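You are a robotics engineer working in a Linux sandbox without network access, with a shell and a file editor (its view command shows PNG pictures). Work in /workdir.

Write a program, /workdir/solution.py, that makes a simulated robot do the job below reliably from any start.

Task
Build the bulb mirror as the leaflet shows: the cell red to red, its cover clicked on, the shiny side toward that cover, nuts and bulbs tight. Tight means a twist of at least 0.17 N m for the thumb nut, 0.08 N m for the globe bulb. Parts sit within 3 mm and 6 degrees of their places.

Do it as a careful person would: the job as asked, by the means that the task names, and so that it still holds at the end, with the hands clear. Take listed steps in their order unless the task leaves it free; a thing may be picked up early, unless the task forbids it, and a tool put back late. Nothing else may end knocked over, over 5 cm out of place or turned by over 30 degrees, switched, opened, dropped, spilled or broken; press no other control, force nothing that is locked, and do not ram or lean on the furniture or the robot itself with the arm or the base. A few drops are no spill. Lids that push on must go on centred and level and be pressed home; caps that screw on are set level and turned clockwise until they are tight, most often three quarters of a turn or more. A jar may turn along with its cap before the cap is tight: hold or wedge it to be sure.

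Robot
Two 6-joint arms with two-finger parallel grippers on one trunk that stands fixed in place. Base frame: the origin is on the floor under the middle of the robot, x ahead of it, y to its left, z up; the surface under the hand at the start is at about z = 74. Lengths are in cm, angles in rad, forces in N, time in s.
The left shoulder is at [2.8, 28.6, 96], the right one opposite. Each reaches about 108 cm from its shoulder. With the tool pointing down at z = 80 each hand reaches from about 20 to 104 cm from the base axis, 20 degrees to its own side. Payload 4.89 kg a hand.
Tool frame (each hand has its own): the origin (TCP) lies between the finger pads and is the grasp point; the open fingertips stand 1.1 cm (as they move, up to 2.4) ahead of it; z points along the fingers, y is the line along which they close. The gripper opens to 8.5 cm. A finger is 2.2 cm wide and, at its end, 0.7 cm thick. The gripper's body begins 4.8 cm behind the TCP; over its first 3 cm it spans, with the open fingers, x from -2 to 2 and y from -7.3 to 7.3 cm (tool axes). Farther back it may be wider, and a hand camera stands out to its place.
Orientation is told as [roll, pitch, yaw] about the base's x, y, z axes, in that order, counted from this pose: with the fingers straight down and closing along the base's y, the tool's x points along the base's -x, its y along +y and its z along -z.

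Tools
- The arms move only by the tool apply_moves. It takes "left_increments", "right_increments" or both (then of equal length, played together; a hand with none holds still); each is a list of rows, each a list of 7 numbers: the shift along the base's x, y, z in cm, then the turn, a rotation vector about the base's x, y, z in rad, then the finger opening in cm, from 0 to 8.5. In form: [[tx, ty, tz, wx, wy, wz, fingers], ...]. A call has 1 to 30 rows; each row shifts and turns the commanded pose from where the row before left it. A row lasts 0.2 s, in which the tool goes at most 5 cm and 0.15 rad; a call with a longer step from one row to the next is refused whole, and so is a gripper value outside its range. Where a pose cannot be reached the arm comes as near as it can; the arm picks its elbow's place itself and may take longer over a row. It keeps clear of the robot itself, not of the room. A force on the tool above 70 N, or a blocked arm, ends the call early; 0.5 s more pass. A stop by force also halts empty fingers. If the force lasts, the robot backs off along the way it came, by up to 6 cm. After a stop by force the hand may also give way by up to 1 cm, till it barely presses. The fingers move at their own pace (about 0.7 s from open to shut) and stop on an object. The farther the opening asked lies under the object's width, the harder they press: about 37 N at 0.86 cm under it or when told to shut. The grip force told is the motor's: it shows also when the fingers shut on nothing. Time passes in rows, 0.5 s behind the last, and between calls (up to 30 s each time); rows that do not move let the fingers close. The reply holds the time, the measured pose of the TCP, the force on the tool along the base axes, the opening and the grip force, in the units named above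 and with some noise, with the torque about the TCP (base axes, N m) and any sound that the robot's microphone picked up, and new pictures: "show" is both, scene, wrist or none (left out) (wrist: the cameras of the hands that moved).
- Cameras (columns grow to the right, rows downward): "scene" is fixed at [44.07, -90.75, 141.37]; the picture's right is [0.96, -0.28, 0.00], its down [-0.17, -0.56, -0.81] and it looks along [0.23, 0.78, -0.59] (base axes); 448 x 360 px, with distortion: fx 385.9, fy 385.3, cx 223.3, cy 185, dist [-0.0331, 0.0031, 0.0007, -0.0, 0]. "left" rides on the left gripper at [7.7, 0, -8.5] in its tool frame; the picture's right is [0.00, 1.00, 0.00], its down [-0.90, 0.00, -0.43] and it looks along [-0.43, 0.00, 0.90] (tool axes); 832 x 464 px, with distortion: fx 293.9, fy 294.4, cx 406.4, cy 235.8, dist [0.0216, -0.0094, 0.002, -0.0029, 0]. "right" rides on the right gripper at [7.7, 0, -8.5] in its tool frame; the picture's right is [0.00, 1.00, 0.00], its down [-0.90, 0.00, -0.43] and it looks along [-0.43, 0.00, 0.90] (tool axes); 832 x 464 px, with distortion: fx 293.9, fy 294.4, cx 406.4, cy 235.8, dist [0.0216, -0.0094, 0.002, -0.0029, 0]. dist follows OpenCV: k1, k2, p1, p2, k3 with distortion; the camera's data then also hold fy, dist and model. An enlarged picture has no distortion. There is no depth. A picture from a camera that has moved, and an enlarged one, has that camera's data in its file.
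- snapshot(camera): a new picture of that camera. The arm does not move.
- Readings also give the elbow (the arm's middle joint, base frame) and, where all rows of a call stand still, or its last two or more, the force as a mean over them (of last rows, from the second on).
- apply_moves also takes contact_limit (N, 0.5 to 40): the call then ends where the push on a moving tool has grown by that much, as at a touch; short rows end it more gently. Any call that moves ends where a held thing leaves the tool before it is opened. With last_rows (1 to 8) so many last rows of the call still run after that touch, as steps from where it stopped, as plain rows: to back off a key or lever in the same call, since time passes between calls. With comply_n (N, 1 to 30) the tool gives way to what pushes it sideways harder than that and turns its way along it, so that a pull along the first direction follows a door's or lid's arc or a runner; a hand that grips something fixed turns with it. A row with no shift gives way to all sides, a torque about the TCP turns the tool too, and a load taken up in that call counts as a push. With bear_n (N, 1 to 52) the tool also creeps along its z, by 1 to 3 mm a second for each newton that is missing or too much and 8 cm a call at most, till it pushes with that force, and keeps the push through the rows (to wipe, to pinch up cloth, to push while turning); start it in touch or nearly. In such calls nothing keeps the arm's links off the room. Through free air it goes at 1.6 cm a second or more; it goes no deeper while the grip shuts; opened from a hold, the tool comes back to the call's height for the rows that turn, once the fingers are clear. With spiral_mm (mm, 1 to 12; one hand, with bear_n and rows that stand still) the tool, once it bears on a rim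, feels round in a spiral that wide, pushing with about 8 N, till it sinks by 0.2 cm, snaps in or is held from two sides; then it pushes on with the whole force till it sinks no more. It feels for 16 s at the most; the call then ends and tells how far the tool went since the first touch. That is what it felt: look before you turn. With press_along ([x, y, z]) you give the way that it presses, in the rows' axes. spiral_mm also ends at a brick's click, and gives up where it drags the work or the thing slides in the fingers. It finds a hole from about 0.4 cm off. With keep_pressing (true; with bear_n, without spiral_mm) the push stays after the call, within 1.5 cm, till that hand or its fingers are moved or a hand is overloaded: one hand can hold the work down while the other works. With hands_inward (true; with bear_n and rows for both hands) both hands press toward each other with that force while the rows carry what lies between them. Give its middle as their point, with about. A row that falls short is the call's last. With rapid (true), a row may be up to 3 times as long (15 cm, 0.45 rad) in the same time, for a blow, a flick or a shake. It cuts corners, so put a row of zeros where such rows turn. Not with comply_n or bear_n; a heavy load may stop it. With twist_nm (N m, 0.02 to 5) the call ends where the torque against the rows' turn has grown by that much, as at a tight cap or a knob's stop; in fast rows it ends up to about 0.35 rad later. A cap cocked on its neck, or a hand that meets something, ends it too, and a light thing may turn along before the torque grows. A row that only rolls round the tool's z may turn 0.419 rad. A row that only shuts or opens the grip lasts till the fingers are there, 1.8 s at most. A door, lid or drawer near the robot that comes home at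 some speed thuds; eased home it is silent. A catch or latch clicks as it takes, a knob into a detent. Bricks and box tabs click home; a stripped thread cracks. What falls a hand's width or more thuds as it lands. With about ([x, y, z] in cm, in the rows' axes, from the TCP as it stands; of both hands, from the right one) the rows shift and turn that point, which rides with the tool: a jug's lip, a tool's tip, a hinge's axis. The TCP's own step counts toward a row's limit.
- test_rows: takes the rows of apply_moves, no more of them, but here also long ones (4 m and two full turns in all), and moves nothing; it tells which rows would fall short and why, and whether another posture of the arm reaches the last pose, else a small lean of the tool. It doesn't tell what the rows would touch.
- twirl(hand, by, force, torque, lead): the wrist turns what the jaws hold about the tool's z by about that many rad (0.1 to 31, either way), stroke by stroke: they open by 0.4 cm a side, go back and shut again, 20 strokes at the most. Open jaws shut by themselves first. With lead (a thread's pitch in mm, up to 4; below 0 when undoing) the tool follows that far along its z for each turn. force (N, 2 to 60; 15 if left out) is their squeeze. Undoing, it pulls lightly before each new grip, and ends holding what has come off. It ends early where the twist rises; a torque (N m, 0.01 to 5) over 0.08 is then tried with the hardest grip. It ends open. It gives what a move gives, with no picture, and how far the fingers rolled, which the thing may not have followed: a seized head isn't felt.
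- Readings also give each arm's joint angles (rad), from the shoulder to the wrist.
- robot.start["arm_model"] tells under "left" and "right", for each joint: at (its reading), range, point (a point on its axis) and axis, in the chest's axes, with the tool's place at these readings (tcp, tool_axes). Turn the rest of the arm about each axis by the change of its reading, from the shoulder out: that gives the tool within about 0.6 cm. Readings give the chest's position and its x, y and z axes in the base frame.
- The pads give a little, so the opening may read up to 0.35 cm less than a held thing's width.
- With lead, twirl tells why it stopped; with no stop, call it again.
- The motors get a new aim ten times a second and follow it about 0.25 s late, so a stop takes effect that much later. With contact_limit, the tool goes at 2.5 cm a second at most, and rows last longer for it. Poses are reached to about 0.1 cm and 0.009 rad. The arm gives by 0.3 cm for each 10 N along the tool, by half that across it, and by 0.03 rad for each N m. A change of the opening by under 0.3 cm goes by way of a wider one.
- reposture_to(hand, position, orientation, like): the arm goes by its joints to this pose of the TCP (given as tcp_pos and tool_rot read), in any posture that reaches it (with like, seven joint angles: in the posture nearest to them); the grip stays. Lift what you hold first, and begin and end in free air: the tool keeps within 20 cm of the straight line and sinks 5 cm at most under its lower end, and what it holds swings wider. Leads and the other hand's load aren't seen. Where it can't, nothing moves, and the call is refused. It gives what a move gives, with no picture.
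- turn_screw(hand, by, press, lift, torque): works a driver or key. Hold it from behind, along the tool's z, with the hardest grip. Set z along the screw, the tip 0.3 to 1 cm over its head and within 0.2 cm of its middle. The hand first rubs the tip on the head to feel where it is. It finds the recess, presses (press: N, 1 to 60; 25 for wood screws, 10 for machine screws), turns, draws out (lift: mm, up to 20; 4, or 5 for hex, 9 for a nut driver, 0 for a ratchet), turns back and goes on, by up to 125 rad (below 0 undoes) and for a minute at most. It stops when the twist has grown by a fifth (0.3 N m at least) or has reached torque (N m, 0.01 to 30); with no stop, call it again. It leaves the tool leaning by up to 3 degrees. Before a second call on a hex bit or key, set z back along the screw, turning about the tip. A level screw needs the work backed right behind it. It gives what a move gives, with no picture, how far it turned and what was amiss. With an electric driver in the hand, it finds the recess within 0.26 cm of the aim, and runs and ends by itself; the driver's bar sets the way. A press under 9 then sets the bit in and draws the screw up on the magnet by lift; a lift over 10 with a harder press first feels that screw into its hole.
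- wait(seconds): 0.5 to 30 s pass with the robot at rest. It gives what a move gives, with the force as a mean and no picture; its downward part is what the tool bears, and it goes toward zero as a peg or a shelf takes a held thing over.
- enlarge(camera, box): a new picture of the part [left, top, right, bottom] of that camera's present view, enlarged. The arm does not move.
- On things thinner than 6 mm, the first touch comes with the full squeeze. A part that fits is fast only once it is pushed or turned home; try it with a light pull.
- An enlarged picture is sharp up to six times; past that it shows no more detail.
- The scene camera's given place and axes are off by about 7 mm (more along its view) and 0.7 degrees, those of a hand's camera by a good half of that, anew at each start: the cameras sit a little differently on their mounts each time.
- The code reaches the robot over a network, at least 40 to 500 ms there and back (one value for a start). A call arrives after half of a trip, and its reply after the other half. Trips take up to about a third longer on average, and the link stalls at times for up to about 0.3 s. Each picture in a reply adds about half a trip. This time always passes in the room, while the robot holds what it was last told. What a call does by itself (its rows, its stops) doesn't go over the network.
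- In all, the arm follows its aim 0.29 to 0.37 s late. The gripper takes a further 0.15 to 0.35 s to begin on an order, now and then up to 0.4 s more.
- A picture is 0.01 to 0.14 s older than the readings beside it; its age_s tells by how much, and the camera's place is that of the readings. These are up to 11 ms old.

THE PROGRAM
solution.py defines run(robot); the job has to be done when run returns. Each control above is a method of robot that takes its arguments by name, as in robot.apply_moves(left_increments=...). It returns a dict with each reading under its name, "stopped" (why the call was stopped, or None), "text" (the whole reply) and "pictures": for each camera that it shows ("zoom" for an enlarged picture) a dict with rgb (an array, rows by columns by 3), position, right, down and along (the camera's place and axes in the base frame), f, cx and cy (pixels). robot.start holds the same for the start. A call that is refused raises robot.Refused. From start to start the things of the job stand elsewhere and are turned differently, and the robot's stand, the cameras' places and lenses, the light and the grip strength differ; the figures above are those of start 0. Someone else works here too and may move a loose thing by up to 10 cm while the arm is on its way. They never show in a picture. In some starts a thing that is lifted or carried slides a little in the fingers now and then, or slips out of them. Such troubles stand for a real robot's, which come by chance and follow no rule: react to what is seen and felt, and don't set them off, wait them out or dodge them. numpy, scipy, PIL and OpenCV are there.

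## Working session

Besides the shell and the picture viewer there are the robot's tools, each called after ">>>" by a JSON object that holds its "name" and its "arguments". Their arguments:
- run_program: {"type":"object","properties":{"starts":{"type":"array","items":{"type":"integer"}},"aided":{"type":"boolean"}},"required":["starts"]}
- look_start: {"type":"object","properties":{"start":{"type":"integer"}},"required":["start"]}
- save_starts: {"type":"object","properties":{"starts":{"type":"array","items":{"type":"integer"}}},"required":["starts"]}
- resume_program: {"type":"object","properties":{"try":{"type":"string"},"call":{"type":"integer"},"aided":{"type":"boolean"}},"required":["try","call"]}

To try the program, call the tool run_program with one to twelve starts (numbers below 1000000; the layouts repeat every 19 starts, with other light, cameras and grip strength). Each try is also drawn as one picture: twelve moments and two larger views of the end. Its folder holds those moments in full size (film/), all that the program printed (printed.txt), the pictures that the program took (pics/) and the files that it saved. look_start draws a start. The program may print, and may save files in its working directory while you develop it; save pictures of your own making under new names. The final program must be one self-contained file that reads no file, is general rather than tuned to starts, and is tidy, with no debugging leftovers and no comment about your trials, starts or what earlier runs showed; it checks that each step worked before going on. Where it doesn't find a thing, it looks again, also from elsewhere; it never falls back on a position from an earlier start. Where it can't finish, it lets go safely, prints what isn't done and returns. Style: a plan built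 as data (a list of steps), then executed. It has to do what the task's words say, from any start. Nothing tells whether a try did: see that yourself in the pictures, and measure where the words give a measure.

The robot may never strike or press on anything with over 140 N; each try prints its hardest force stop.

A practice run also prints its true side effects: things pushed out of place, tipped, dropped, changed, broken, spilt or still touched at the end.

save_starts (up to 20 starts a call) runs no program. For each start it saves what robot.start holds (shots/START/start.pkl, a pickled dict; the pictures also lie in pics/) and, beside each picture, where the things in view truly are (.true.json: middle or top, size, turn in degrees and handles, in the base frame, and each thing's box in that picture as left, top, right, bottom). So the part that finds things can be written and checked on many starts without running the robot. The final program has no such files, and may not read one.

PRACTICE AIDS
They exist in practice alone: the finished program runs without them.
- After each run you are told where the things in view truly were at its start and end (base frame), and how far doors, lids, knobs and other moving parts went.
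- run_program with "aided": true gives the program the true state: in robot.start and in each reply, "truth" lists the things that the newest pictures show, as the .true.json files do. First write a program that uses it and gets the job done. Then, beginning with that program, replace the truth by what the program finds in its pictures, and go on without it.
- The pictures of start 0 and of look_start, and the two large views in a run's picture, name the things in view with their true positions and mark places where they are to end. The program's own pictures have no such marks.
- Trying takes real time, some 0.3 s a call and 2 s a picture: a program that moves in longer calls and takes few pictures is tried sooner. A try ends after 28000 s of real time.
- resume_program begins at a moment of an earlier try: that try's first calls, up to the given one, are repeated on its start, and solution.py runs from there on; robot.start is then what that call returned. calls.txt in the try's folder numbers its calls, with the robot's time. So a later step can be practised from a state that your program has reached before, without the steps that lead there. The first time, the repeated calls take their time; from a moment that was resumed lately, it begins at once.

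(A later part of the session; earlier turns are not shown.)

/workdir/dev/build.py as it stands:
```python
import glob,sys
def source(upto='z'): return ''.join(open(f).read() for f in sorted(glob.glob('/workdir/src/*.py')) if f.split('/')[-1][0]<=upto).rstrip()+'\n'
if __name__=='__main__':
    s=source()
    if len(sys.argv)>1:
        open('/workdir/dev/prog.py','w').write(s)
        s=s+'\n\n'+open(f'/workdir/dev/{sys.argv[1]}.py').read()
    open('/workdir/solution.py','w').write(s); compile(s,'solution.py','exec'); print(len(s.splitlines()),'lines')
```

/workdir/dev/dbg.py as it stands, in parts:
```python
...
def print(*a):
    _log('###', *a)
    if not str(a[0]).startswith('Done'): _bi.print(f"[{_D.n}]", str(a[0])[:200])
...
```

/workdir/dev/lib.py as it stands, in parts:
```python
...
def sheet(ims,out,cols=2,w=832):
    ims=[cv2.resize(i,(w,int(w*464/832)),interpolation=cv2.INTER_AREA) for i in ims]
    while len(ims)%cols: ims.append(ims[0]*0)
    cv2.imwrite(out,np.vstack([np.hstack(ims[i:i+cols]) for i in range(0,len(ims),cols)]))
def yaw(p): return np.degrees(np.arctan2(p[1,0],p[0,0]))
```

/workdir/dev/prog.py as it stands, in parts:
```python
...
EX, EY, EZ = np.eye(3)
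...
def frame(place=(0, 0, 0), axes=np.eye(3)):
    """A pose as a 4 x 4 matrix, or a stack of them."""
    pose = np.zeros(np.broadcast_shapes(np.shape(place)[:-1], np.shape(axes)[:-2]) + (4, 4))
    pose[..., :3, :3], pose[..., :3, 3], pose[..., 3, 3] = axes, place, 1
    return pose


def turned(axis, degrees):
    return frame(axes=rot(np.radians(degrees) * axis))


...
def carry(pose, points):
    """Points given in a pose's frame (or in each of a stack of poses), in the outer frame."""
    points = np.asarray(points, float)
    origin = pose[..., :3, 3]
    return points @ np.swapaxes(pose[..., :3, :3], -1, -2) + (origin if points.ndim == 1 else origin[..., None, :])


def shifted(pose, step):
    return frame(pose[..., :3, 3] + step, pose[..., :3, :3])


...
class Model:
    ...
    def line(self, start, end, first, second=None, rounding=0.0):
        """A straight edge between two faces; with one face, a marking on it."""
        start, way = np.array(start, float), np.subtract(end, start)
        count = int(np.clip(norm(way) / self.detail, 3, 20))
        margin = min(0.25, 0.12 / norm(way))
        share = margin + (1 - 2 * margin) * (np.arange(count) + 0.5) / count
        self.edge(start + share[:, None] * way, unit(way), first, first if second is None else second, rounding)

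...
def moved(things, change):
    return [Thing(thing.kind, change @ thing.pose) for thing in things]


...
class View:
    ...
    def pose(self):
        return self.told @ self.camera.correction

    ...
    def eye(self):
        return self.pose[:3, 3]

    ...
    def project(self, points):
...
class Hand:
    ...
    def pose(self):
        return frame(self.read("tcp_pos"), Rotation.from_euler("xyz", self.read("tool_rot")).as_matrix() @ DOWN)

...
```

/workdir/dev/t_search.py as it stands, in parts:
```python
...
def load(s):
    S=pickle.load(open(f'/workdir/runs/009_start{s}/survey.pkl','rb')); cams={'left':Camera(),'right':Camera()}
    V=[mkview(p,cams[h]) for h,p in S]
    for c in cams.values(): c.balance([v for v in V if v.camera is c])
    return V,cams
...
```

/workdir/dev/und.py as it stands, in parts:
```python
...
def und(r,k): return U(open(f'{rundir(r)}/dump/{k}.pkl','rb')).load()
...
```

```bash
cd /workdir; cat src/b_models.py; ls runs/012_start13; cat dev/und.py
```

```text
# ---------------------------------------------------------------- shapes
BOX, ROD, BALL = range(3)
NONE = np.zeros(3)


class Model:
    """A rigid shape: its solids, the edges that show in pictures, and spots of known colour."""

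    def __init__(self, detail=0.25):
        self.detail = detail
        self.solids = np.zeros((0, 8))  # kind, middle, half size, rounding
        self.edges = np.zeros((0, 13))  # point, direction, normals of the two faces, rounding
        self.balls = []
        self.spots = np.zeros((0, 6))  # point, normal (none: it shows from all sides)
        self.colours = np.zeros(0, str)

    def solid(self, low, high, kind=BOX, rounding=0.0):
        low, high = np.minimum(low, high), np.maximum(low, high)
        self.solids = np.vstack([self.solids, np.r_[kind, (low + high) / 2, (high - low) / 2, rounding]])

    def edge(self, points, direction, first, second, rounding=0.0):
        columns = [np.broadcast_to(vector, points.shape) for vector in (points, direction, first, second)]
        self.edges = np.vstack([self.edges, np.column_stack(columns + [np.full(len(points), rounding)])])

    def line(self, start, end, first, second=None, rounding=0.0):
        """A straight edge between two faces; with one face, a marking on it."""
        start, way = np.array(start, float), np.subtract(end, start)
        count = int(np.clip(norm(way) / self.detail, 3, 20))
        margin = min(0.25, 0.12 / norm(way))
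        share = margin + (1 - 2 * margin) * (np.arange(count) + 0.5) / count
        self.edge(start + share[:, None] * way, unit(way), first, first if second is None else second, rounding)

    def ring(self, middle, radius, normal, rim=False, rounding=0.0, count=24):
        """A circle on a face: the rim of a cylinder, or the mouth of a hole."""
        out = circle(count)
        points = middle + (radius - rounding) * out - rounding * normal
        self.edge(points, np.cross(EZ, out), normal, out if rim else normal, rounding)

    def box(self, low, high, rounding=0.0, standing=False):
        """A box with its edges; those that a standing box stands on lie in shadow and are left out."""
        self.solid(low, high, BOX, rounding)
        middle, half = np.add(low, high) / 2, np.abs(np.subtract(high, low)) / 2 - rounding
        for along, a, b in product(range(3), (-1, 1), (-1, 1)):
            first, second, way = a * np.eye(3)[along - 2], b * np.eye(3)[along - 1], half * np.eye(3)[along]
            if not (standing and (first + second)[2] < 0):
                point = middle + half * (first + second)
                self.line(point - way, point + way, first, second, rounding)

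    def rod(self, x, y, bottom, top, radius, rims=(), rounding=0.0):
        self.solid([x - radius, y - radius, bottom], [x + radius, y + radius, top], ROD, rounding)
        for start, end in ((bottom, top), (top, bottom)):
            self.line([x, y, start], [x, y, end], NONE, rounding=radius)
        for side in rims:
            self.ring(np.array([x, y, top if side > 0 else bottom]), radius, side * EZ, True, rounding)

    def ball(self, middle, radius):
        self.solid(middle - radius, middle + radius, BALL)
        self.balls.append((middle, radius))

    def paint(self, colour, points, normal=NONE):
        points = np.array(points, float)
        self.spots = np.vstack([self.spots, np.hstack([points, np.broadcast_to(normal, points.shape)])])
        self.colours = np.append(self.colours, [colour] * len(points))

    @lru_cache(maxsize=None)
    def skin(self, spacing):
        """Points all over the solids' surfaces."""
        points = []
        for kind, middle, half in zip(self.solids[:, 0], self.solids[:, 1:4], self.solids[:, 4:7]):
            step = max(spacing, half.max() / 12, np.median(half) / 2.5)
            cube = lattice(*[np.linspace(-1, 1, int(np.ceil(2 * size / step)) + 1) for size in half])
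            cube = cube[np.abs(cube).max(1) == 1]
            if kind == ROD:
                cube[:, :2] = unit(cube[:, :2]) * np.abs(cube[:, :2]).max(1, keepdims=True)
            points.append(middle + half * (unit(cube) if kind == BALL else cube))
        return np.vstack(points)

    def outline(self, eye):
        """The edges that face an eye: points, directions, outward normals, and which are on the silhouette."""
        points, ways, first, second = (self.edges[:, k:k + 3] for k in (0, 3, 6, 9))
        rounding = self.edges[:, 12]
        sight = unit(points - eye)
        out = unit(np.cross(ways, sight))
        out *= np.where(((first + second) * out).sum(1) < 0, -1, 1)[:, None]
        facing = np.sort([(first * sight).sum(1), (second * sight).sum(1)], 0)
        outer = ~first.any(1) | ((facing[0] < -0.06) & (facing[1] > 0))
        shown = outer | ((rounding == 0) & (facing[1] < -0.1))
        found = [((points + out * rounding[:, None])[shown], ways[shown], out[shown], outer[shown])]
        for middle, radius in self.balls:
            sight, ratio = unit(middle - eye), radius / norm(middle - eye)
            across = unit(np.cross(sight, [0.6, 0.64, 0.48]))
            out = circle(40) @ np.array([across, np.cross(sight, across), sight]) * np.sqrt(1 - ratio ** 2) - ratio * sight
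            found.append((middle + radius * out, unit(np.cross(sight, out)), out, np.ones(40, bool)))
        return [np.concatenate(column) for column in zip(*found)]


class Solids:
    """The solids of several models, each at its pose."""

    def __init__(self, placed, margin=0.0):
        placed = list(placed)
        rows = np.vstack([np.zeros((0, 8))] + [model.solids for model, _ in placed])
        poses = np.array([pose for model, pose in placed for _ in model.solids]).reshape(-1, 4, 4)
        self.kind, self.half, self.rounding = rows[:, 0], rows[:, 4:7] + margin, rows[:, 7]
        self.axes = poses[:, :3, :3]
        self.middle = (poses @ np.c_[rows[:, 1:4], np.ones(len(rows))][..., None])[:, :3, 0]

    def __add__(self, other):
        both = Solids([])
        vars(both).update({name: np.concatenate([column, vars(other)[name]]) for name, column in vars(self).items()})
        return both

    def distance(self, points, far=3.0):
        """How far each point is from the nearest solid, up to far."""
        flat = points.reshape(-1, 3)
        nearest = np.full(len(flat), far)
        extent = (np.abs(self.axes) @ self.half[..., None])[..., 0] + far
        near = ((self.middle + extent > flat.min(0)) & (self.middle - extent < flat.max(0))).all(1)
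        for k in np.flatnonzero(near):
            close = np.flatnonzero((np.abs(flat - self.middle[k]) < extent[k]).all(1))
            local, half = np.abs((flat[close] - self.middle[k]) @ self.axes[k]), self.half[k]
            if self.kind[k] == BOX:
                over = local - half
            elif self.kind[k] == ROD:
                over = np.c_[norm(local[:, :2]) - half[0], local[:, 2] - half[2]]
            else:
                over = norm(local)[:, None] - half[0]
            nearest[close] = np.minimum(nearest[close], norm(np.maximum(over, 0)) + np.minimum(over.max(1), 0))
        return nearest.reshape(points.shape[:-1])

    def hides(self, points, eye, grow):
        """Which points are hidden from the eye by the solids, grown by a margin."""
        if not len(points) or not len(self.kind):
            return np.zeros(len(points), bool)
        way = points.mean(0) - eye
        along = np.clip((self.middle - eye) @ way / (way @ way), 0, 1)
        near = norm(eye + along[:, None] * way - self.middle) < norm(self.half) + norm(points - eye - way).max() + 1
        kind, axes = self.kind[near, None], self.axes[near]
        half = (self.half + grow - 0.42 * self.rounding[:, None] * (grow < 0))[near, None]
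        start, ray = (points - self.middle[near, None]) @ axes, (eye - points) @ axes + 1e-9
        ends = (-half - start) / ray, (half - start) / ray
        enter, leave = np.minimum(*ends).max(2), np.maximum(*ends).min(2)
        across = np.where(kind[..., None] == ROD, [1, 1, 0], 1)
        start, ray = start * across, ray * across
        length = (ray * ray).sum(2)
        closest = -(start * ray).sum(2) / length
        inside = closest ** 2 - ((start * start).sum(2) - half[..., 0] ** 2) / length
        chord = np.where(kind == BOX, np.inf, np.sqrt(np.maximum(inside, 0)))
        enter, leave = np.maximum(enter, closest - chord), np.minimum(leave, closest + chord)
        return ((leave > np.maximum(enter, 0)) & (enter < 1)).any(0)


def tip_reach(opening):
    """How far the fingertips stand ahead of the TCP."""
    return float(np.interp(opening, (2, 3.3, 5, 6, 8.5), (2.42, 2.33, 2.1, 1.9, 1.1)))


@lru_cache(maxsize=None)
def gripper_model(opening):
    model, tip, pad = Model(), tip_reach(opening), opening / 2
    for side in (-1, 1):
        model.solid([-1.1, side * pad, tip - 3.75], [1.1, side * (pad + 0.7), tip])
        model.solid([-1.1, side * (pad + 0.7), tip - 4.3], [1.1, side * (pad + 1.4), tip - 0.65])
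        model.solid([-2, side * pad, -4.8], [2, side * (pad + 3.3), tip - 4.3])
    model.solid([-2, -7.4, -10], [2, 7.4, -4.8])
    model.solid([-3.75, -3.75, -16], [3.75, 3.75, -8], ROD)
    model.solid([-5.5, -1.5, -12.3], [-3, 1.5, -8.5])
    return model


def camera_model():
    model = Model()
    model.solid([3, -2, -12], [9.3, 2, -8])
    return model


def foot_model():
    model = Model()
    model.box([-11.8, -4.5, 0], [11.8, 4.5, 2.2], 0.42, standing=True)
    for side in (-1, 1):
        model.rod(10 * side, 2, 3.2, 14.3, 0.3)
        model.rod(10 * side, 2, 14.3, 16.0, 0.29)
        model.solid([10 * side - 0.25, 1.75, 16], [10 * side + 0.25, 2.25, 16.3], ROD)
        model.box([3.345 * side, -3.69, 2.2], [3.635 * side, -1.11, 3.9], 0.11, standing=True)
        model.solid([1.8 * side, -3.6, 2.2], [2.4 * side, -1.2, 3.6])
        model.solid([9.3 * side, 0.7, 2.2], [10.7 * side, 3.3, 3.0])
        for end in (-1, 1):
            model.line([5 * side + 0.09 * end, -2.4 + 0.09 * side, 2.21], [5 * side + 0.5 * end, -2.4 + 0.09 * side, 2.21], EZ)
            model.line([5 * side + 0.09 * end, -2.4 - 0.09 * side, 2.21], [5 * side + 0.5 * end, -2.4 - 0.09 * side, 2.21], EZ)
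    model.paint("white", lattice((-11, -7.5, 7.5, 11), (-3.6, -1), [2.2]))
    model.paint("white", lattice((-7.5, -4, 0, 4, 7.5), (0.5, 3.6), [2.2]))
    model.paint("red", lattice([3.49], (-3.1, -2.4, -1.7), (3.0, 3.6)))
    model.paint("dark", lattice([-3.49], (-3.1, -2.4, -1.7), [3.3]))
    return model


def cell_model():
    model = Model()
    model.rod(0, 0, -3.2, 3.2, 0.9, (-1, 1), 0.05)
    model.edge(0.9 * circle(32) + 2.06 * EZ, np.cross(EZ, circle(32)), circle(32), circle(32))
    model.paint("teal", lattice([0], [0], np.linspace(-2.7, 1.2, 6)))
    model.paint("red", lattice([0], [0], (2.5, 2.8)))
    return model


def cover_model():
    model = Model()
    model.box([-4, -1.65, 0], [4, 1.65, 2.3])
    model.solid([-3.8, -1.45, 2.3], [3.8, 1.45, 2.5])
    for side in (-1, 1):
        for z, normal in ((2.5, EZ), (0, -EZ)):
            model.line([-3.8, 1.45 * side, z], [3.8, 1.45 * side, z], normal)
            model.line([3.8 * side, -1.45, z], [3.8 * side, 1.45, z], normal)
    model.paint("pink", lattice(np.linspace(-3.4, 3.4, 5), (-1.1, 1.1), (0.8, 1.9)))
    return model


def post_model():
    model = Model()
    model.solid([-1, -1, 0], [0.7, 1, 11])
    for z, normal in ((0, -EZ), (11, EZ)):
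        model.line([-1, -1, z], [-1, 1, z], normal, -EX)
        model.line([0.71, -0.4, z], [0.71, 0.4, z], normal)
        model.ring(z * EZ, 0.52, normal)
    for side in (-1, 1):
        model.solid([0.7, 0.5 * side, 0], [1.4, side, 11])
        model.line([-1, side, 0], [-1, side, 11], -EX, side * EY)
        model.line([1.4, side, 0], [1.4, side, 11], EX, side * EY)
        model.line([1.4, 0.315 * side, 1], [1.4, 0.315 * side, 10], EX)
        for z, normal in ((0, -EZ), (11, EZ)):
            model.line([-1, side, z], [1.4, side, z], normal, side * EY)
            model.line([1.4, side, z], [1.4, 0.55 * side, z], normal, EX)
        model.line([0.71, 0.5 * side, 11], [1.4, 0.5 * side, 11], EZ)
    model.paint("pink", lattice((-0.5, 0.7), (-0.6, 0.6), np.linspace(0.8, 10.2, 5)))
    return model


def panel_model():
    model = Model()
    model.box([-9.15, -0.25, 0], [9.15, 0.25, 10.85])
    face = lattice((-7, -2.5, 2.5, 7), [0], (4, 6.5, 9))
    model.paint("dark", face + 0.25 * EY, EY)
    model.paint("shiny", face - 0.25 * EY, -EY)
    return model


def bar_model():
    model = Model()
    model.box([-11.4, -1.5, 0], [11.4, 1.5, 1.75])
    for x in (-10, 10):
        model.ring(np.array([x, 0, 1.75]), 0.36, EZ, count=12)
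    for x in (-5.2, 0, 5.2):
        model.rod(x, 0, 1.75, 3.2, 1.13, [1], 0.05)
        model.ring(np.array([x, 0, 3.2]), 0.9, EZ, count=12)
        model.paint("copper", [x, 0, 2.7] + 0.6 * circle(3))
    model.paint("white", lattice((-10.9, -9, -7.5, -2.6, 2.6, 7.5, 9, 10.9), (-0.9, 0.9), [1.4]))
    return model


def nut_model():
    model = Model(0.15)
    model.rod(0, 0, 0.28, 1.265, 1.235, (-1, 1))
    model.rod(0, 0, 0, 0.28, 0.7, [-1])
    model.ring(1.265 * EZ, 0.34, EZ, count=12)
    model.paint("brass", 0.8 * circle(8) + 0.8 * EZ)
    return model


def bulb_model():
    model = Model(0.1)
    model.ball(3.04 * EZ, 1.4)
    model.rod(0, 0, 1.24, 2.0, 0.9, [-1])
    model.rod(0, 0, 0.3, 1.24, 0.7, [-1])
    model.solid([-0.4, -0.4, 0], [0.4, 0.4, 0.3], ROD)
    model.paint("cream", np.vstack([0.85 * circle(8), NONE]) + 3.04 * EZ)
    model.paint("cream", [(0, 0, 1.5), (0, 0, 1.8)])
    return model


def leaflet_model():
    """In the frame of its sheet, which leans back; the stand behind it is taken as solid."""
    model = Model(1.0)
    model.solid([-21, 0.05, 0], [21, 17, 30.6])
    corners = [[-21, 0, 0], [21, 0, 0], [21, 0, 30.6], [-21, 0, 30.6]]
    for k in range(4):
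        model.line(corners[k - 1], corners[k], -EY)
    model.paint("paper", lattice((-20.3, -10, 0, 10, 20.3), [0], (0.7, 4, 10, 18)))
    model.paint("ground", lattice(np.linspace(-20, 20, 7), [-0.8], [-0.4]))
    model.paint("ground", lattice((-22, 22), [0], (0, 1.5, 3, 6)))
    return model


def tray_model(furniture):
    model = Model(0.5)
    model.solid([-12, -12, 0], [12, 12, 0.5])
    for side in (-1, 1):
        model.solid([11.5 * side, -12, 0], [12 * side, 12, 0.9])
        model.solid([-12, 11.5 * side, 0], [12, 12 * side, 0.9])
        model.line([12 * side, -11.3, 0.7], [12 * side, 11.3, 0.7], EZ)
        model.line([-11.3, 12 * side, 0.7], [11.3, 12 * side, 0.7], EZ)
        if furniture == "cups":
            model.solid([6.1 * side - 0.3, 0.3, 0.5], [6.1 * side + 0.3, 0.9, 1.6], ROD)
            model.solid([2 * side - 6.4, -7.9, 0.5], [2 * side - 5.6, -5.3, 1.5])
        else:
            model.box([7.2 * side, -8.3, 0.5], [8.2 * side, -4.1, 1.5], standing=True)
            model.solid([4.6 * side, 8.6, 0.5], [6.4 * side, 9.8, 3.5])
    for x in (-7.2, 0, 7.2) if furniture == "cups" else ():
        model.rod(x, 7.7, 0.5, 2, 1.2, [1])
        model.ring(np.array([x, 7.7, 2]), 0.85, EZ, count=12)
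    model.paint("tray", lattice(np.linspace(-11, 11, 5), np.linspace(-11, 11, 5), [0.5]))
    return model


calls.txt
dump
film
film.png
log.txt
pics
printed.txt
solution.py
"load dumps of a run with the current source"
from lib import *
import cur
KINDS={k.name:k for k in vars(cur).values() if isinstance(k,Kind)}
class U(pickle.Unpickler):
    def persistent_load(s,p):
        c=s.__dict__.setdefault('c',{})
        if p[0]=='kind': return KINDS[p[1]]
        if p[0]=='hold': return Hold(*p[1:])
        if p[0]=='thing': return c.setdefault(p[1],Thing(KINDS[p[2]],p[3]))
        if p[0]=='solids': o=Solids([]); vars(o).update(p[1]); return o
        if p[0]=='fit': return Fit(**p[1])
        v=View.__new__(View); v.file,v.told=p[1:3]; v.camera=c.setdefault(p[9],Camera(p[3],p[4])); v.focal,v.centre,v.distortion=p[5:8]; v.robot=Solids([]); vars(v.robot).update(p[8])
        v.rgb=cv2.imread(v.file)[...,::-1]; v.size=np.array(v.rgb.shape[1::-1]); v.cache={}; v.side=p[9]; return v
def rundir(r): return glob.glob(f'/workdir/runs/{r}')[0]
def und(r,k): return U(open(f'{rundir(r)}/dump/{k}.pkl','rb')).load()
def draw(view,things,others):
    im=np.ascontiguousarray(view.rgb[...,::-1]).copy(); e=measure_edges(view,things,others,.1)
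    for u,ok in zip(view.project(e.points),e.matched): cv2.circle(im,tuple(int(a) for a in np.round(u*8)),12,(0,255,0) if ok else (0,0,255),-1,cv2.LINE_AA,3)
    h,w=im.shape[:2]; k=min(464/h,832/w); im=cv2.resize(im,None,fx=k,fy=k,interpolation=cv2.INTER_AREA); return np.pad(im,((0,464-im.shape[0]),(0,832-im.shape[1]),(0,0)))
if __name__=='__main__':
    ims=[]
    for k in sys.argv[2:]:
        d=und(sys.argv[1],k); T=moved(d['things'],d['result'].change) if 'result' in d else d['things']
        ims+=[draw(v,T,d['others']) for v in (d['views'][-2:] if 'result' in d else d['views'])]
    sheet(ims,'/workdir/tmp/a.png',2 if len(ims)<7 else 3,832 if len(ims)<7 else 600)
```

```bash
cd /workdir; grep -nE "###|FIT|GRASP|CAL" runs/012_start8/log.txt | cut -c1-230 | head -50; sed -n 1,3p runs/012_start8/log.txt | cut -c1-200
```

```text
29:  CAL1 at [64.61  0.39 82.15] yaw -74.9 tilt 0.0 TRUE d[ 0.19 -0.09  0.05] yaw -75.0 tilt 0 [(array([-0.23, -0.21,  0.74]), array([-0.02, -0.13, -0.15])), (array([ 0.27,  0.2 , -0.83]), array([ 0.52, -0.64,  0.29]))] [0.95 0.83
75:  CAL3 at [64.8   0.34 82.15] yaw -75.0 tilt 0.0 TRUE d[ 0.   -0.04  0.05] yaw -75.0 tilt 0 [(array([-0.18, -0.06,  0.86]), array([-0.02, -0.33, -0.05])), (array([ 0.12,  0.43, -0.68]), array([ 0.7 , -0.39,  0.51]))] [0.96 0.99
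76:  FIT4 leaflet 8v e0.70(70) c0.84 moved 0.60/0.2 at [91.75  6.97 82.99] yaw -94.6 tilt 30.0 TRUE d[-5.65 -0.27  4.31] yaw -95.0 tilt 0 first_look>refine>fit
77:  FIT5 bulb tray 8v e0.70(247) c0.97 moved 0.21/0.2 at [ 58.47 -26.27  75.  ] yaw -89.3 tilt 0.0 TRUE d[0.03 0.27 0.  ] yaw -90.0 tilt 0 first_look>refine>fit
78:  FIT6 frame tray 8v e0.75(131) c0.95 moved 0.04/1.7 at [59.36 32.51 75.75] yaw -83.2 tilt 0.0 TRUE d[ 0.04 -0.11 -0.05] yaw -84.0 tilt 0 first_look>refine>fit
79:  FIT7 cover 8v e0.81(119) c0.99 moved 0.12/2.0 at [ 42.66 -32.87  75.35] yaw 84.3 tilt 3.6 TRUE d[-0.06 -0.13 -0.15] yaw -95.0 tilt 0 first_look>refine>fit
80:  FIT8 panel 8v e0.94(133) c0.93 moved 0.25/0.1 at [68.62 33.42 79.83] yaw -84.1 tilt 0.6 TRUE d[-0.02 -0.02  0.07] yaw -84.0 tilt 0 first_look>refine>fit
81:  FIT9 post 8v e0.88(225) c0.99 moved 0.20/1.0 at [62.01 25.68 80.03] yaw -172.7 tilt 0.4 TRUE d[-0.01 -0.08 -0.03] yaw -174.0 tilt 0 first_look>refine>fit
82:  FIT10 post 8v e0.89(223) c0.98 moved 0.46/1.0 at [60.55 39.62 80.02] yaw -173.5 tilt 0.3 TRUE d[-0.05 -0.02 -0.02] yaw -174.0 tilt 0 first_look>refine>fit
83:  FIT11 light bar 8v e0.83(461) c0.93 moved 0.21/0.5 at [52.44 16.55 76.49] yaw -90.5 tilt 4.2 TRUE d[-0.04 -0.05 -0.09] yaw -90.0 tilt 4 first_look>refine>fit
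84:  FIT12 cell 8v e0.90(121) c0.95 moved 0.17/0.4 at [ 51.88 -19.84  75.39] yaw -89.7 tilt 89.7 TRUE d[ 0.02 -0.16  0.01] yaw -90.0 tilt 11 first_look>refine>fit
85:  FIT13 bulb 8v e0.77(106) c0.99 moved 0.16/3.4 at [ 59.79 -27.03  76.75] yaw 0.2 tilt 3.0 TRUE d[ 0.01 -0.07 -0.05] yaw 5.0 tilt 0 first_look>refine>fit
86:  FIT14 bulb 8v e0.75(94) c0.99 moved 0.11/2.5 at [ 81.47 -34.4   75.44] yaw 167.9 tilt 75.3 TRUE d[ 0.03 -0.1  -0.24] yaw -96.0 tilt 75 first_look>refine>fit
87:  FIT15 bulb 8v e0.80(51) c0.99 moved 0.14/3.4 at [ 43.21 -23.73  76.26] yaw 0.4 tilt 2.5 TRUE d[-0.01 -0.07 -0.06] yaw -32.0 tilt 0 first_look>refine>fit
88:  FIT16 nut 8v e0.87(89) c0.90 moved 0.16/2.9 at [ 55.24 -42.33  74.58] yaw -0.9 tilt 6.8 TRUE d[ 0.06 -0.07  0.02] yaw 40.0 tilt 0 first_look>refine>fit
89:  FIT17 nut 8v e0.86(61) c0.86 moved 0.15/1.1 at [46.1  -7.15 74.62] yaw 0.0 tilt 2.7 TRUE d[ 0.   -0.05 -0.02] yaw -2.0 tilt 0 first_look>refine>fit
94:  FIT18 cell 1v e0.94(68) c0.72 moved 0.17/1.6 at [ 52.02 -19.78  75.48] yaw 88.9 tilt 91.1 TRUE d[-0.12 -0.22 -0.08] yaw -90.0 tilt 11 inspect>best_reading>fit
95:  FIT19 cell 9v e0.88(177) c0.99 moved 0.19/2.2 at [ 51.91 -19.85  75.34] yaw -88.0 tilt 89.3 TRUE d[-0.01 -0.15  0.06] yaw -90.0 tilt 11 inspect>refine>fit
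96:  GRASP20 cell None
97:### The cell cannot go in as it lies; it is set down elsewhere first.
98:  GRASP21 cell right cost 2.21 hold1 open 3.3 lean 0.16/0.17
104:  FIT22 cell 2v e0.98(120) c0.90 moved 0.04/0.7 at [ 51.92 -19.88  75.37] yaw -82.2 tilt 89.8 TRUE d[-0.02 -0.12  0.03] yaw -90.0 tilt 11 take_hold>refine>fit
110:### At the cell, red end to the red plate: the fingers did not close on the cell as they should.
113:  FIT23 cell 1v e0.94(62) c0.94 moved 0.31/0.4 at [ 52.23 -19.88  75.41] yaw -84.7 tilt 89.8 TRUE d[-0.03 -0.12 -0.01] yaw -90.0 tilt 11 inspect>best_reading>fit
114:  FIT24 cell 1v e0.94(63) c0.94 moved 0.01/0.0 at [ 52.23 -19.89  75.42] yaw -85.4 tilt 89.7 TRUE d[-0.03 -0.11 -0.02] yaw -90.0 tilt 11 inspect>refine>fit
115:  GRASP25 cell None
116:### The cell cannot go in as it lies; it is set down elsewhere first.
117:  GRASP26 cell None
118:  GRASP27 cell None
119:  GRASP28 cell None
120:### At the cell, red end to the red plate: the fingers cannot get at the cell.
125:  FIT29 cell 1v e0.89(51) c0.93 moved 0.22/0.7 at [ 52.08 -19.85  75.26] yaw 85.5 tilt 90.4 TRUE d[ 0.12 -0.15  0.14] yaw -90.0 tilt 11 inspect>best_reading>fit
126:  FIT30 cell 2v e0.95(126) c0.97 moved 0.19/0.5 at [ 52.23 -19.87  75.37] yaw 66.6 tilt 90.1 TRUE d[-0.03 -0.13  0.03] yaw -90.0 tilt 11 inspect>refine>fit
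127:  GRASP31 cell None
128:### The cell cannot go in as it lies; it is set down elsewhere first.
129:  GRASP32 cell None
130:  GRASP33 cell None
131:  GRASP34 cell None
132:### At the cell, red end to the red plate: the fingers cannot get at the cell.
137:  FIT35 cell 1v e0.94(63) c0.69 moved 0.04/0.4 at [ 52.24 -19.87  75.41] yaw 86.6 tilt 90.5 TRUE d[-0.04 -0.13 -0.01] yaw -90.0 tilt 11 inspect>best_reading>fit
138:  FIT36 cell 3v e0.96(191) c0.89 moved 0.02/0.6 at [ 52.24 -19.89  75.39] yaw -80.8 tilt 89.8 TRUE d[-0.04 -0.11  0.01] yaw -90.0 tilt 11 inspect>refine>fit
139:  GRASP37 cell None
140:### The cell cannot go in as it lies; it is set down elsewhere first.
141:  GRASP38 cell None
142:  GRASP39 cell None
143:  GRASP40 cell None
144:### At the cell, red end to the red plate: the fingers cannot get at the cell.
149:  FIT41 cell 1v e0.90(47) c0.94 moved 0.29/0.9 at [ 52.01 -19.85  75.23] yaw 85.8 tilt 90.5 TRUE d[ 0.19 -0.15  0.17] yaw -90.0 tilt 11 inspect>best_reading>fit
150:  FIT42 cell 4v e0.96(261) c0.92 moved 0.29/0.9 at [ 52.24 -19.9   75.4 ] yaw -76.4 tilt 89.9 TRUE d[-0.04 -0.1   0.  ] yaw -90.0 tilt 11 inspect>refine>fit
151:  GRASP43 cell None
1 t4 l 15r  [45.7, 44.16, 112.13] e0.36/0.005 F[0.1, -0.1, -0.6] M[0.05, 0.02, 0.02] w8.53/0.0 j-0.38 first_look>overview>travel  
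2 t5 l 3r  [45.71, 44.16, 112.13] e0.36/0.004 F[0.4, -0.1, 0.6] M[-0.01, -0.01, -0.01] w8.53/0.2 j-0.38 travel>settle>rest  
3 t7 l 2r  [46.12, 43.98, 112.06] e0.14/0.006 F[-0.2, 0.1, 0.5] M[-0.01, -0.01, 0.0] w8.53/0.1 j-0.363 travel>settle>slide  
```

```bash
cd /workdir; grep -nE "###| cell " runs/012_start13/log.txt | cut -c1-220 | head -30
```

```text
51:     cell at [51.36 -8.15 77.29] yaw 178.9 tilt 162.9 TRUE d[ 0.74 -1.25 -1.89] yaw -88.0 tilt 11
93:  FIT17 cell 8v e0.65(107) c0.59 moved 0.45/9.2 at [51.52 -7.76 77.41] yaw -177.7 tilt 158.1 TRUE d[ 0.58 -1.64 -2.01] yaw -88.0 tilt 11 first_look>refine>fit
95:  FIT18 cell 1v e0.27(68) c0.28 moved 0.29/4.7 at [51.76 -7.7  77.27] yaw 179.5 tilt 157.4 TRUE d[ 0.34 -1.7  -1.87] yaw -88.0 tilt 11 inspect>best_reading>fit
96:### The cell is not where it was.
132:     cell at [51.89 -8.98 76.93] yaw 179.9 tilt 173.4 TRUE d[ 0.21 -0.42 -1.53] yaw -88.0 tilt 11
137:  FIT20 cell 1v e0.17(44) c0.64 moved 0.79/5.3 at [51.35 -8.94 76.34] yaw 179.7 tilt 168.1 TRUE d[ 0.75 -0.46 -0.94] yaw -88.0 tilt 11 inspect>best_reading>fit
138:### The cell is not where it was.
181:     cell at [52.15 -9.31 75.34] yaw 92.3 tilt 91.5 TRUE d[-0.05 -0.09  0.06] yaw -88.0 tilt 11
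191:  FIT22 cell 1v e0.89(54) c0.69 moved 0.04/1.7 at [52.15 -9.28 75.36] yaw -84.8 tilt 89.7 TRUE d[-0.05 -0.12  0.04] yaw -88.0 tilt 11 inspect>best_reading>fit
192:  FIT23 cell 9v e0.90(153) c0.85 moved 0.03/0.1 at [52.15 -9.31 75.37] yaw -84.5 tilt 89.8 TRUE d[-0.05 -0.09  0.03] yaw -88.0 tilt 11 inspect>refine>fit
193:  GRASP24 cell right cost 1.01 hold0 open 3.3 lean 0.00/0.00
199:  FIT25 cell 2v e0.92(122) c0.77 moved 0.04/0.2 at [52.14 -9.34 75.39] yaw -85.7 tilt 89.6 TRUE d[-0.04 -0.06  0.01] yaw -88.0 tilt 11 take_hold>refine>fit
214:  FIT26 cell 2v e0.94(86) c0.61 moved 0.34/0.7 at [67.84 10.81 92.63] yaw -102.1 tilt 90.8 TRUE d[-0.04 -0.01 -0.03] yaw 86.0 tilt 11 insert>measure_load>fit
220:  IN cell left 14.62 at [67.89 10.93 91.84] yaw -71.8 tilt 90.3 TRUE d[-0.09  0.07 -0.04] yaw 86.0 tilt 11 rel [-0.03 -2.47 17.84]
229:  IN cell -> True left 0.12
240:  FIT29 cell 2v e0.92(60) c0.82 moved 0.04/0.8 at [67.84 10.91 77.3 ] yaw 51.6 tilt 89.7 TRUE d[-0.04 -0.01 -0.  ] yaw 86.0 tilt 11 measure_seated>fit
241:### Done: the cell, red end to the red plate.
280:### Done: the cover.
331:### Done: the first post, groove inward.
366:### The post stopped 14.0 cm short of its seat.
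395:### Done: the second post, groove inward.
441:### The panel is 0.25 cm and 0 degrees off its seat.
468:### The panel is 0.21 cm and 1 degrees off its seat.
495:### Done: the panel, shiny side to the cover.
522:### The light bar stopped 3.0 cm short of its seat.
546:### Done: the light bar.
928:### Done: the first nut.
960:### The nut stopped 0.6 cm short of its seat.
1310:### Done: the second nut.
1316:### The bulb is not where it was.
```

```bash
cd /workdir; sed -n 97,112p runs/012_start8/log.txt | cut -c1-260; sed -n 28,52p runs/012_start13/log.txt | cut -c1-200 | grep -v " [lr] "; python dev/und.py 012_start8 22 23
```

```text
### The cell cannot go in as it lies; it is set down elsewhere first.
  GRASP21 cell right cost 2.21 hold1 open 3.3 lean 0.16/0.17
62 t155 r 30r  [53.34, -18.99, 93.84] e0.35/0.007 F[-0.6, 0.0, 0.5] M[0.0, 0.01, 0.01] w3.35/0.0 j-0.311 fetch>take_hold>travel  
63 t160 r 17r  [52.03, -21.65, 83.42] e0.49/0.005 F[0.2, -0.9, -0.2] M[-0.03, 0.05, -0.01] w3.35/0.0 j-1.513 fetch>take_hold>travel  
64 t161 r 3r  [52.04, -21.65, 83.43] e0.50/0.006 F[-0.2, -0.2, 0.4] M[-0.01, -0.02, -0.03] w3.35/0.0 j-1.513 travel>settle>rest  
65 t162 r 2r  [52.0, -22.01, 83.03] e0.12/0.005 F[-0.1, -0.9, 0.0] M[0.05, 0.01, -0.01] w3.35/0.1 j-1.517 travel>settle>slide  
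66 r enlarge [336, 172, 475, 304] fetch>take_hold>look
  FIT22 cell 2v e0.98(120) c0.90 moved 0.04/0.7 at [ 51.92 -19.88  75.37] yaw -82.2 tilt 89.8 TRUE d[-0.02 -0.12  0.03] yaw -90.0 tilt 11 take_hold>refine>fit
67 t164 r 2r  [52.19, -21.88, 81.6] e0.27/0.005 F[0.6, 0.0, 0.7] M[0.01, 0.03, -0.01] w3.35/0.1 j-1.511 fetch>take_hold>slide  
68 t167 r 10r {'contact_limit': 6} [52.07, -21.32, 77.1] e0.29/0.005 F[0.0, -0.4, 0.2] M[-0.01, -0.04, 0.02] w3.35/0.0 j-1.499 fetch>take_hold>slide  
69 t169 r 3r  [52.05, -21.32, 77.08] e0.29/0.006 F[-0.6, -0.7, 0.5] M[0.01, 0.14, 0.0] w2.5/28.4 j-1.499 take_hold>grip>rest  
70 t171 r 3r  [52.05, -21.32, 77.08] e0.29/0.006 F[0.1, -0.2, 0.1] M[-0.04, -0.03, 0.0] w3.33/0.1 j-1.499 take_hold>grip>rest  
71 t172 r 4r  [51.87, -22.12, 82.94] e0.19/0.006 F[0.5, -0.1, -0.3] M[0.03, 0.03, 0.0] w3.33/0.1 j-1.517 fetch>take_hold>slide  
### At the cell, red end to the red plate: the fingers did not close on the cell as they should.
72 t175 r 3r  [51.88, -22.11, 82.94] e0.19/0.006 F[-0.6, -0.2, -0.7] M[0.0, 0.02, -0.01] w8.45/0.0 j-1.517 vantage>grip>rest  
73 r enlarge [333, 173, 472, 305] choose_part>inspect>look
  CAL1 at [65.2  11.12 82.15] yaw 86.1 tilt 0.0 TRUE d[ 0.1  -0.02  0.05] yaw 86.0 tilt 0 [(array([-0.15, -0.08, -0.23]), array([-0.04, -0.19, -1.22])), (array([0.23, 0.04, 0.21]), array([-0.73, -0.23
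  SURVEY2 18s
     leaflet at [90.54  8.76 82.99] yaw -90.4 tilt 30.0
     bulb tray at [ 58.29 -15.74  75.  ] yaw -87.3 tilt 0.0
     frame tray at [59.59 42.2  75.75] yaw -85.7 tilt 0.0
     foot at [65.2  11.12 82.15] yaw 86.1 tilt 0.0 TRUE d[ 0.1  -0.02  0.05] yaw 86.0 tilt 0
     cover at [ 54.62 -37.21  75.29] yaw 169.6 tilt 0.5 TRUE d[ 0.18 -0.09 -0.09] yaw 169.0 tilt 0
     panel at [68.52 42.89 79.85] yaw -84.4 tilt 0.5 TRUE d[ 0.18 -0.09  0.05] yaw -84.0 tilt 0
     post at [61.87 35.2  79.99] yaw -174.6 tilt 0.3 TRUE d[0.13 0.   0.01] yaw -174.0 tilt 0
     post at [60.49 49.08 80.01] yaw -174.6 tilt 0.2 TRUE d[ 0.21  0.02 -0.01] yaw -174.0 tilt 0
     light bar at [52.01 19.98 76.16] yaw -100.0 tilt 2.7 TRUE d[ 0.19  0.02 -0.06] yaw -100.0 tilt 3
     bulb at [ 52.1  -17.39  76.68] yaw 0.0 tilt 1.4 TRUE d[ 0.2  -0.01  0.02] yaw 84.0 tilt 0
     bulb at [ 43.23 -23.85  76.23] yaw -0.1 tilt 4.8 TRUE d[ 0.07 -0.05 -0.03] yaw -171.0 tilt 0
     bulb at [48.01 -7.18 75.31] yaw 65.6 tilt 53.5 TRUE d[-0.31  0.58  0.49] yaw -83.0 tilt 81
     nut at [ 80.77 -29.37  74.59] yaw -0.1 tilt 1.7 TRUE d[ 0.13 -0.03  0.01] yaw -132.0 tilt 0
     nut at [49.63  1.03 74.61] yaw -0.1 tilt 6.9 TRUE d[ 0.07 -0.13 -0.01] yaw -9.0 tilt 0
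     cell at [51.36 -8.15 77.29] yaw 178.9 tilt 162.9 TRUE d[ 0.74 -1.25 -1.89] yaw -88.0 tilt 11
```

View /workdir/tmp/a.png

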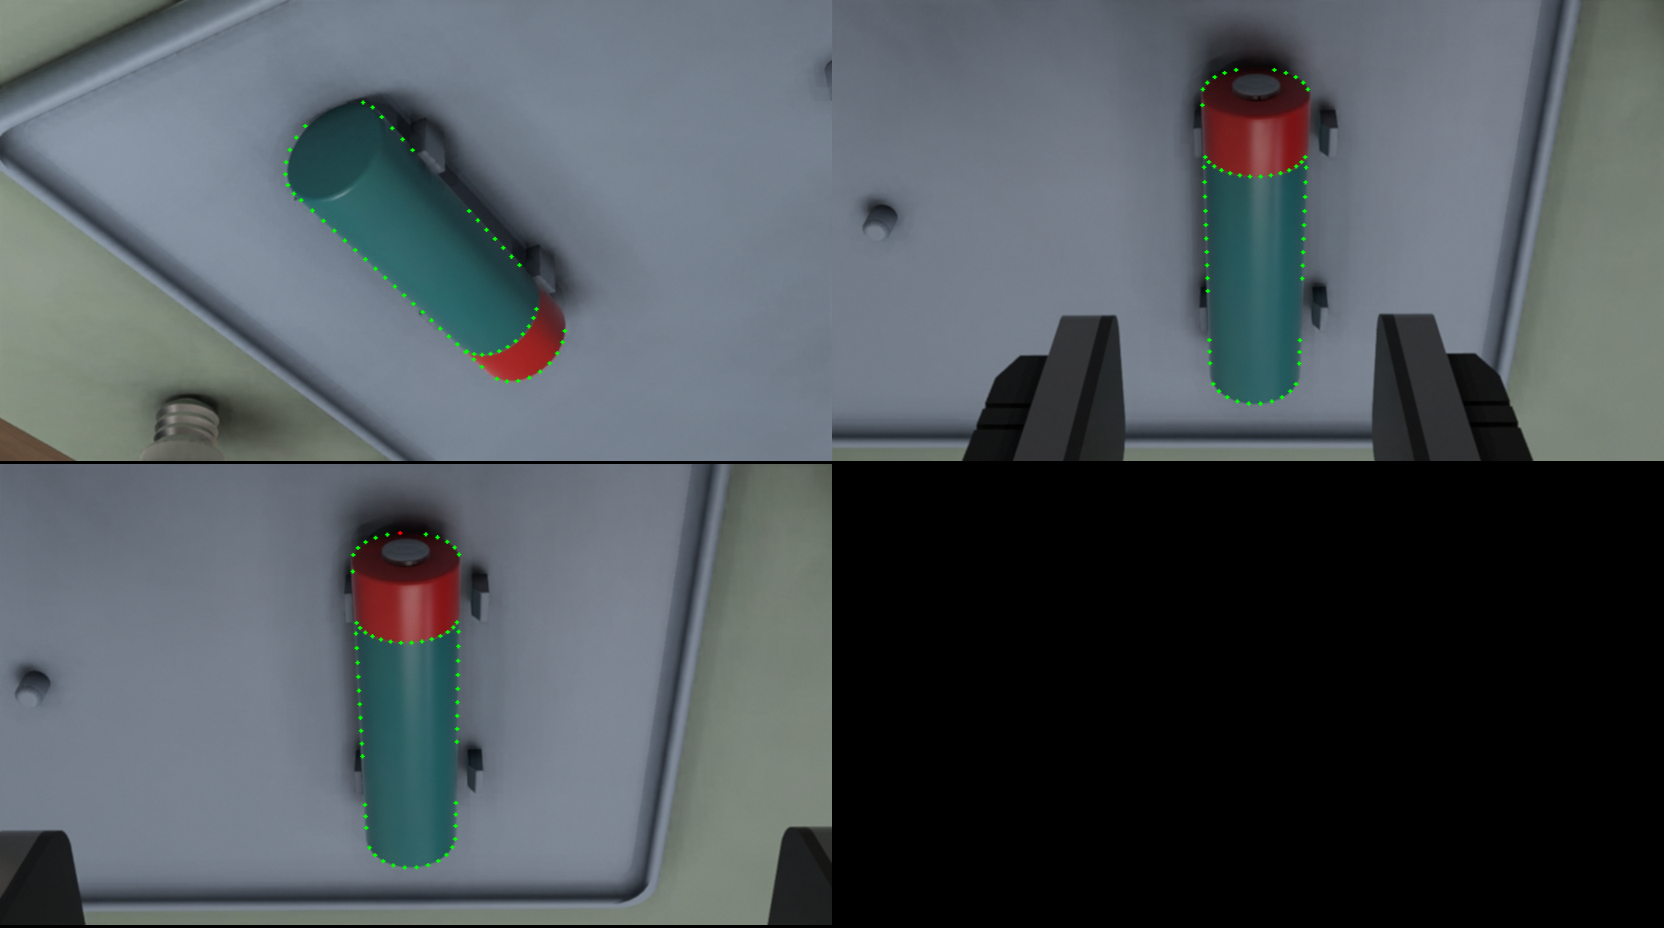

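```bash
cd /workdir; cat dev/lib.py; python - <<'E'
import json,glob,numpy as np
for n in range(19):
    T={}
    for f in glob.glob(f'shots/{n}/pics/*.true.json')+glob.glob(f'shots/{n}/*.true.json'):
        d=json.load(open(f)); d=d['things'] if isinstance(d,dict) else d
        for t in d: T.setdefault(t['name'],{})[tuple(t['centre'])]=t
    tr=list(T['bulb tray'].values())[0]; a=np.radians(tr['yaw']); R=np.array([[np.cos(a),np.sin(a)],[-np.sin(a),np.cos(a)]])
    c=list(T.get('battery cell',{}).values())
    if c: print(n, tr['yaw'], np.round(R@(np.array(c[0]['centre'][:2])-tr['centre'][:2]),2), c[0]['centre'][2], c[0]['yaw'], [np.round(R@(np.array(b['centre'][:2])-tr['centre'][:2]),1).tolist() for b in T['globe bulb'].values() if b['centre'][2]>76.5])
E
```

```text
import sys,json,pickle,time,glob,os; sys.path.insert(0,'/workdir/dev')
import build; open(f'/workdir/tmp/cur{os.getpid()}','w').write(build.source()); os.replace(f'/workdir/tmp/cur{os.getpid()}','/workdir/tmp/cur.py'); sys.path.insert(0,'/workdir/tmp')
from cur import *
np.set_printoptions(precision=2,suppress=True,linewidth=200)
def truth(s):
    T={}
    for c in ['scene','left','right']:
        for t in json.load(open(f'/workdir/shots/{s%19}/pics/000_{c}.true.json'))['things']: T[(t['name'],tuple(t['centre']))]=t
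    return list(T.values())
MOUNT0=frame([7.68,0,-8.48],np.array([[0,1,0],[-.9023,0,-.4311],[-.4311,0,.9023]]).T)
def mkview(pic,cam,w=8.5):
    v=View(pic,cam,None); v.robot=Solids([(gripper_model(w),v.told@inverse(MOUNT0))]); return v
def overlay(view,groups,others=None):
    im=np.ascontiguousarray(view.rgb[...,::-1]).copy(); allt=[t for g in groups for t in g]+list(others or [])
    for g in groups:
        e=measure_edges(view,g,solids_of([t for t in allt if t not in g]),.1)
        for u,ok in zip(view.project(e.points),e.matched): cv2.circle(im,tuple(int(a) for a in np.round(u*8)),8,(0,255,0) if ok else (0,0,255),-1,cv2.LINE_AA,3)
    return im
def sheet(ims,out,cols=2,w=832):
    ims=[cv2.resize(i,(w,int(w*464/832)),interpolation=cv2.INTER_AREA) for i in ims]
    while len(ims)%cols: ims.append(ims[0]*0)
    cv2.imwrite(out,np.vstack([np.hstack(ims[i:i+cols]) for i in range(0,len(ims),cols)]))
def yaw(p): return np.degrees(np.arctan2(p[1,0],p[0,0]))
0 -90.0 [-6.  -6.6] 75.4 -90.0 []
1 -85.0 [-6.  -6.6] 75.4 -85.0 [[11.8, -11.7], [-9.5, 5.8]]
2 -96.0 [-5.94 -6.66] 75.4 -96.0 [[-4.6, 8.3]]
3 -90.0 [-6.  -6.6] 75.4 -90.0 []
4 -90.0 [-6.  -6.6] 75.4 -90.0 [[-1.8, 4.6]]
5 -90.0 [-6.  -6.6] 75.4 -90.0 [[-1.4, 4.5]]
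6 -90.0 [-6.  -6.6] 75.4 -90.0 [[1.3, 0.1]]
7 -90.0 [-6.  -6.6] 75.4 -90.0 []
8 -90.0 [-6.  -6.6] 75.4 -90.0 [[1.1, 1.3]]
9 -90.0 [-6.  -6.6] 75.4 -90.0 [[9.6, -1.4]]
10 -90.0 [-6.  -6.6] 75.4 -90.0 []
11 -90.0 [-6.  -6.7] 75.4 -90.0 [[1.9, 2.4]]
12 -90.0 [-6.  -6.6] 75.4 -90.0 [[2.2, 10.4], [-1.2, 0.6]]
13 -88.0 [-5.94 -6.7 ] 75.4 -88.0 [[2.1, -6.8]]
14 -90.0 [-6.  -6.6] 75.4 -90.0 []
15 -90.0 [-6.  -6.6] 75.4 -90.0 []
16 -88.0 [-6.04 -6.69] 75.4 -88.0 []
17 -91.0 [-5.88 -6.7 ] 75.4 -91.0 [[6.5, 9.8]]
18 -95.0 [-6.04 -6.65] 75.4 -95.0 []
```

```bash
cd /workdir/dev; export OMP_NUM_THREADS=1 OPENBLAS_NUM_THREADS=1; cat > t1.py <<'E'
from und import *
ims=[]
def backproj(v,px,z):
    ray=v.pose[:3,:3]@np.r_[(np.array(px)-v.centre)/v.focal,1]; return v.eye+ray*(z-v.eye[2])/ray[2]
for k in (22,23,29,35):
    d=und('012_start8',k); cell=moved(d['things'],d['result'].change)[0]
    for v in d['views'][-2:] if k==22 else d['views'][-1:]:
        im=np.ascontiguousarray(v.rgb[...,::-1]).copy()
        tray=frame((58.5,-26.0-.0,74))@turned(EZ,-90)
        tray=shifted(tray,[0.02,0.12,0])
        for x in (-8.4,-7.6,-4.4,-3.6):
          for y in (-7.9,-7.6,-5.6,-5.3):
            a,b=v.project(carry(tray,[[x,y,.5],[x,y,1.5]])); cv2.line(im,tuple(np.round(a*8).astype(int)),tuple(np.round(b*8).astype(int)),(0,255,255),1,cv2.LINE_AA,3)
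        h,w=im.shape[:2]; s=min(464/h,832/w); im=cv2.resize(im,None,fx=s,fy=s); ims.append(np.pad(im,((0,464-im.shape[0]),(0,832-im.shape[1]),(0,0))))
sheet(ims[:4],'/workdir/tmp/a.png')
d=und('012_start8',20); 
for t in d['things']: print(t.kind.name,t.pose[:3,3],yaw(t.pose))
E
python t1.py
```

```text
leaflet [76.76  8.18 74.  ] -94.62139623441831
bulb tray [ 58.47 -26.27  74.  ] -89.33668066932118
frame tray [59.36 32.51 74.  ] -83.23164412962564
foot [64.8   0.33 74.  ] -74.99673923464357
cover [ 42.73 -32.9   74.1 ] 84.3011268716064
panel [68.57 33.39 74.4 ] -84.05726980671747
post [62.23 25.66 74.53] -172.69741546774156
post [60.78 39.64 74.52] -173.48152950742454
light bar [52.47 16.66 74.89] -90.48580729452686
cell [ 51.91 -19.85  75.34] -87.97406190807523
bulb [ 59.68 -27.06  74.54] 0.2056052819574099
bulb [ 83.61 -34.59  74.88] 167.8542099073451
bulb [ 43.18 -23.64  74.05] 0.35892792382299854
nut [ 55.2  -42.4   73.96] -0.8589877966017752
nut [46.12 -7.13 73.98] 0.01297474857690672
```

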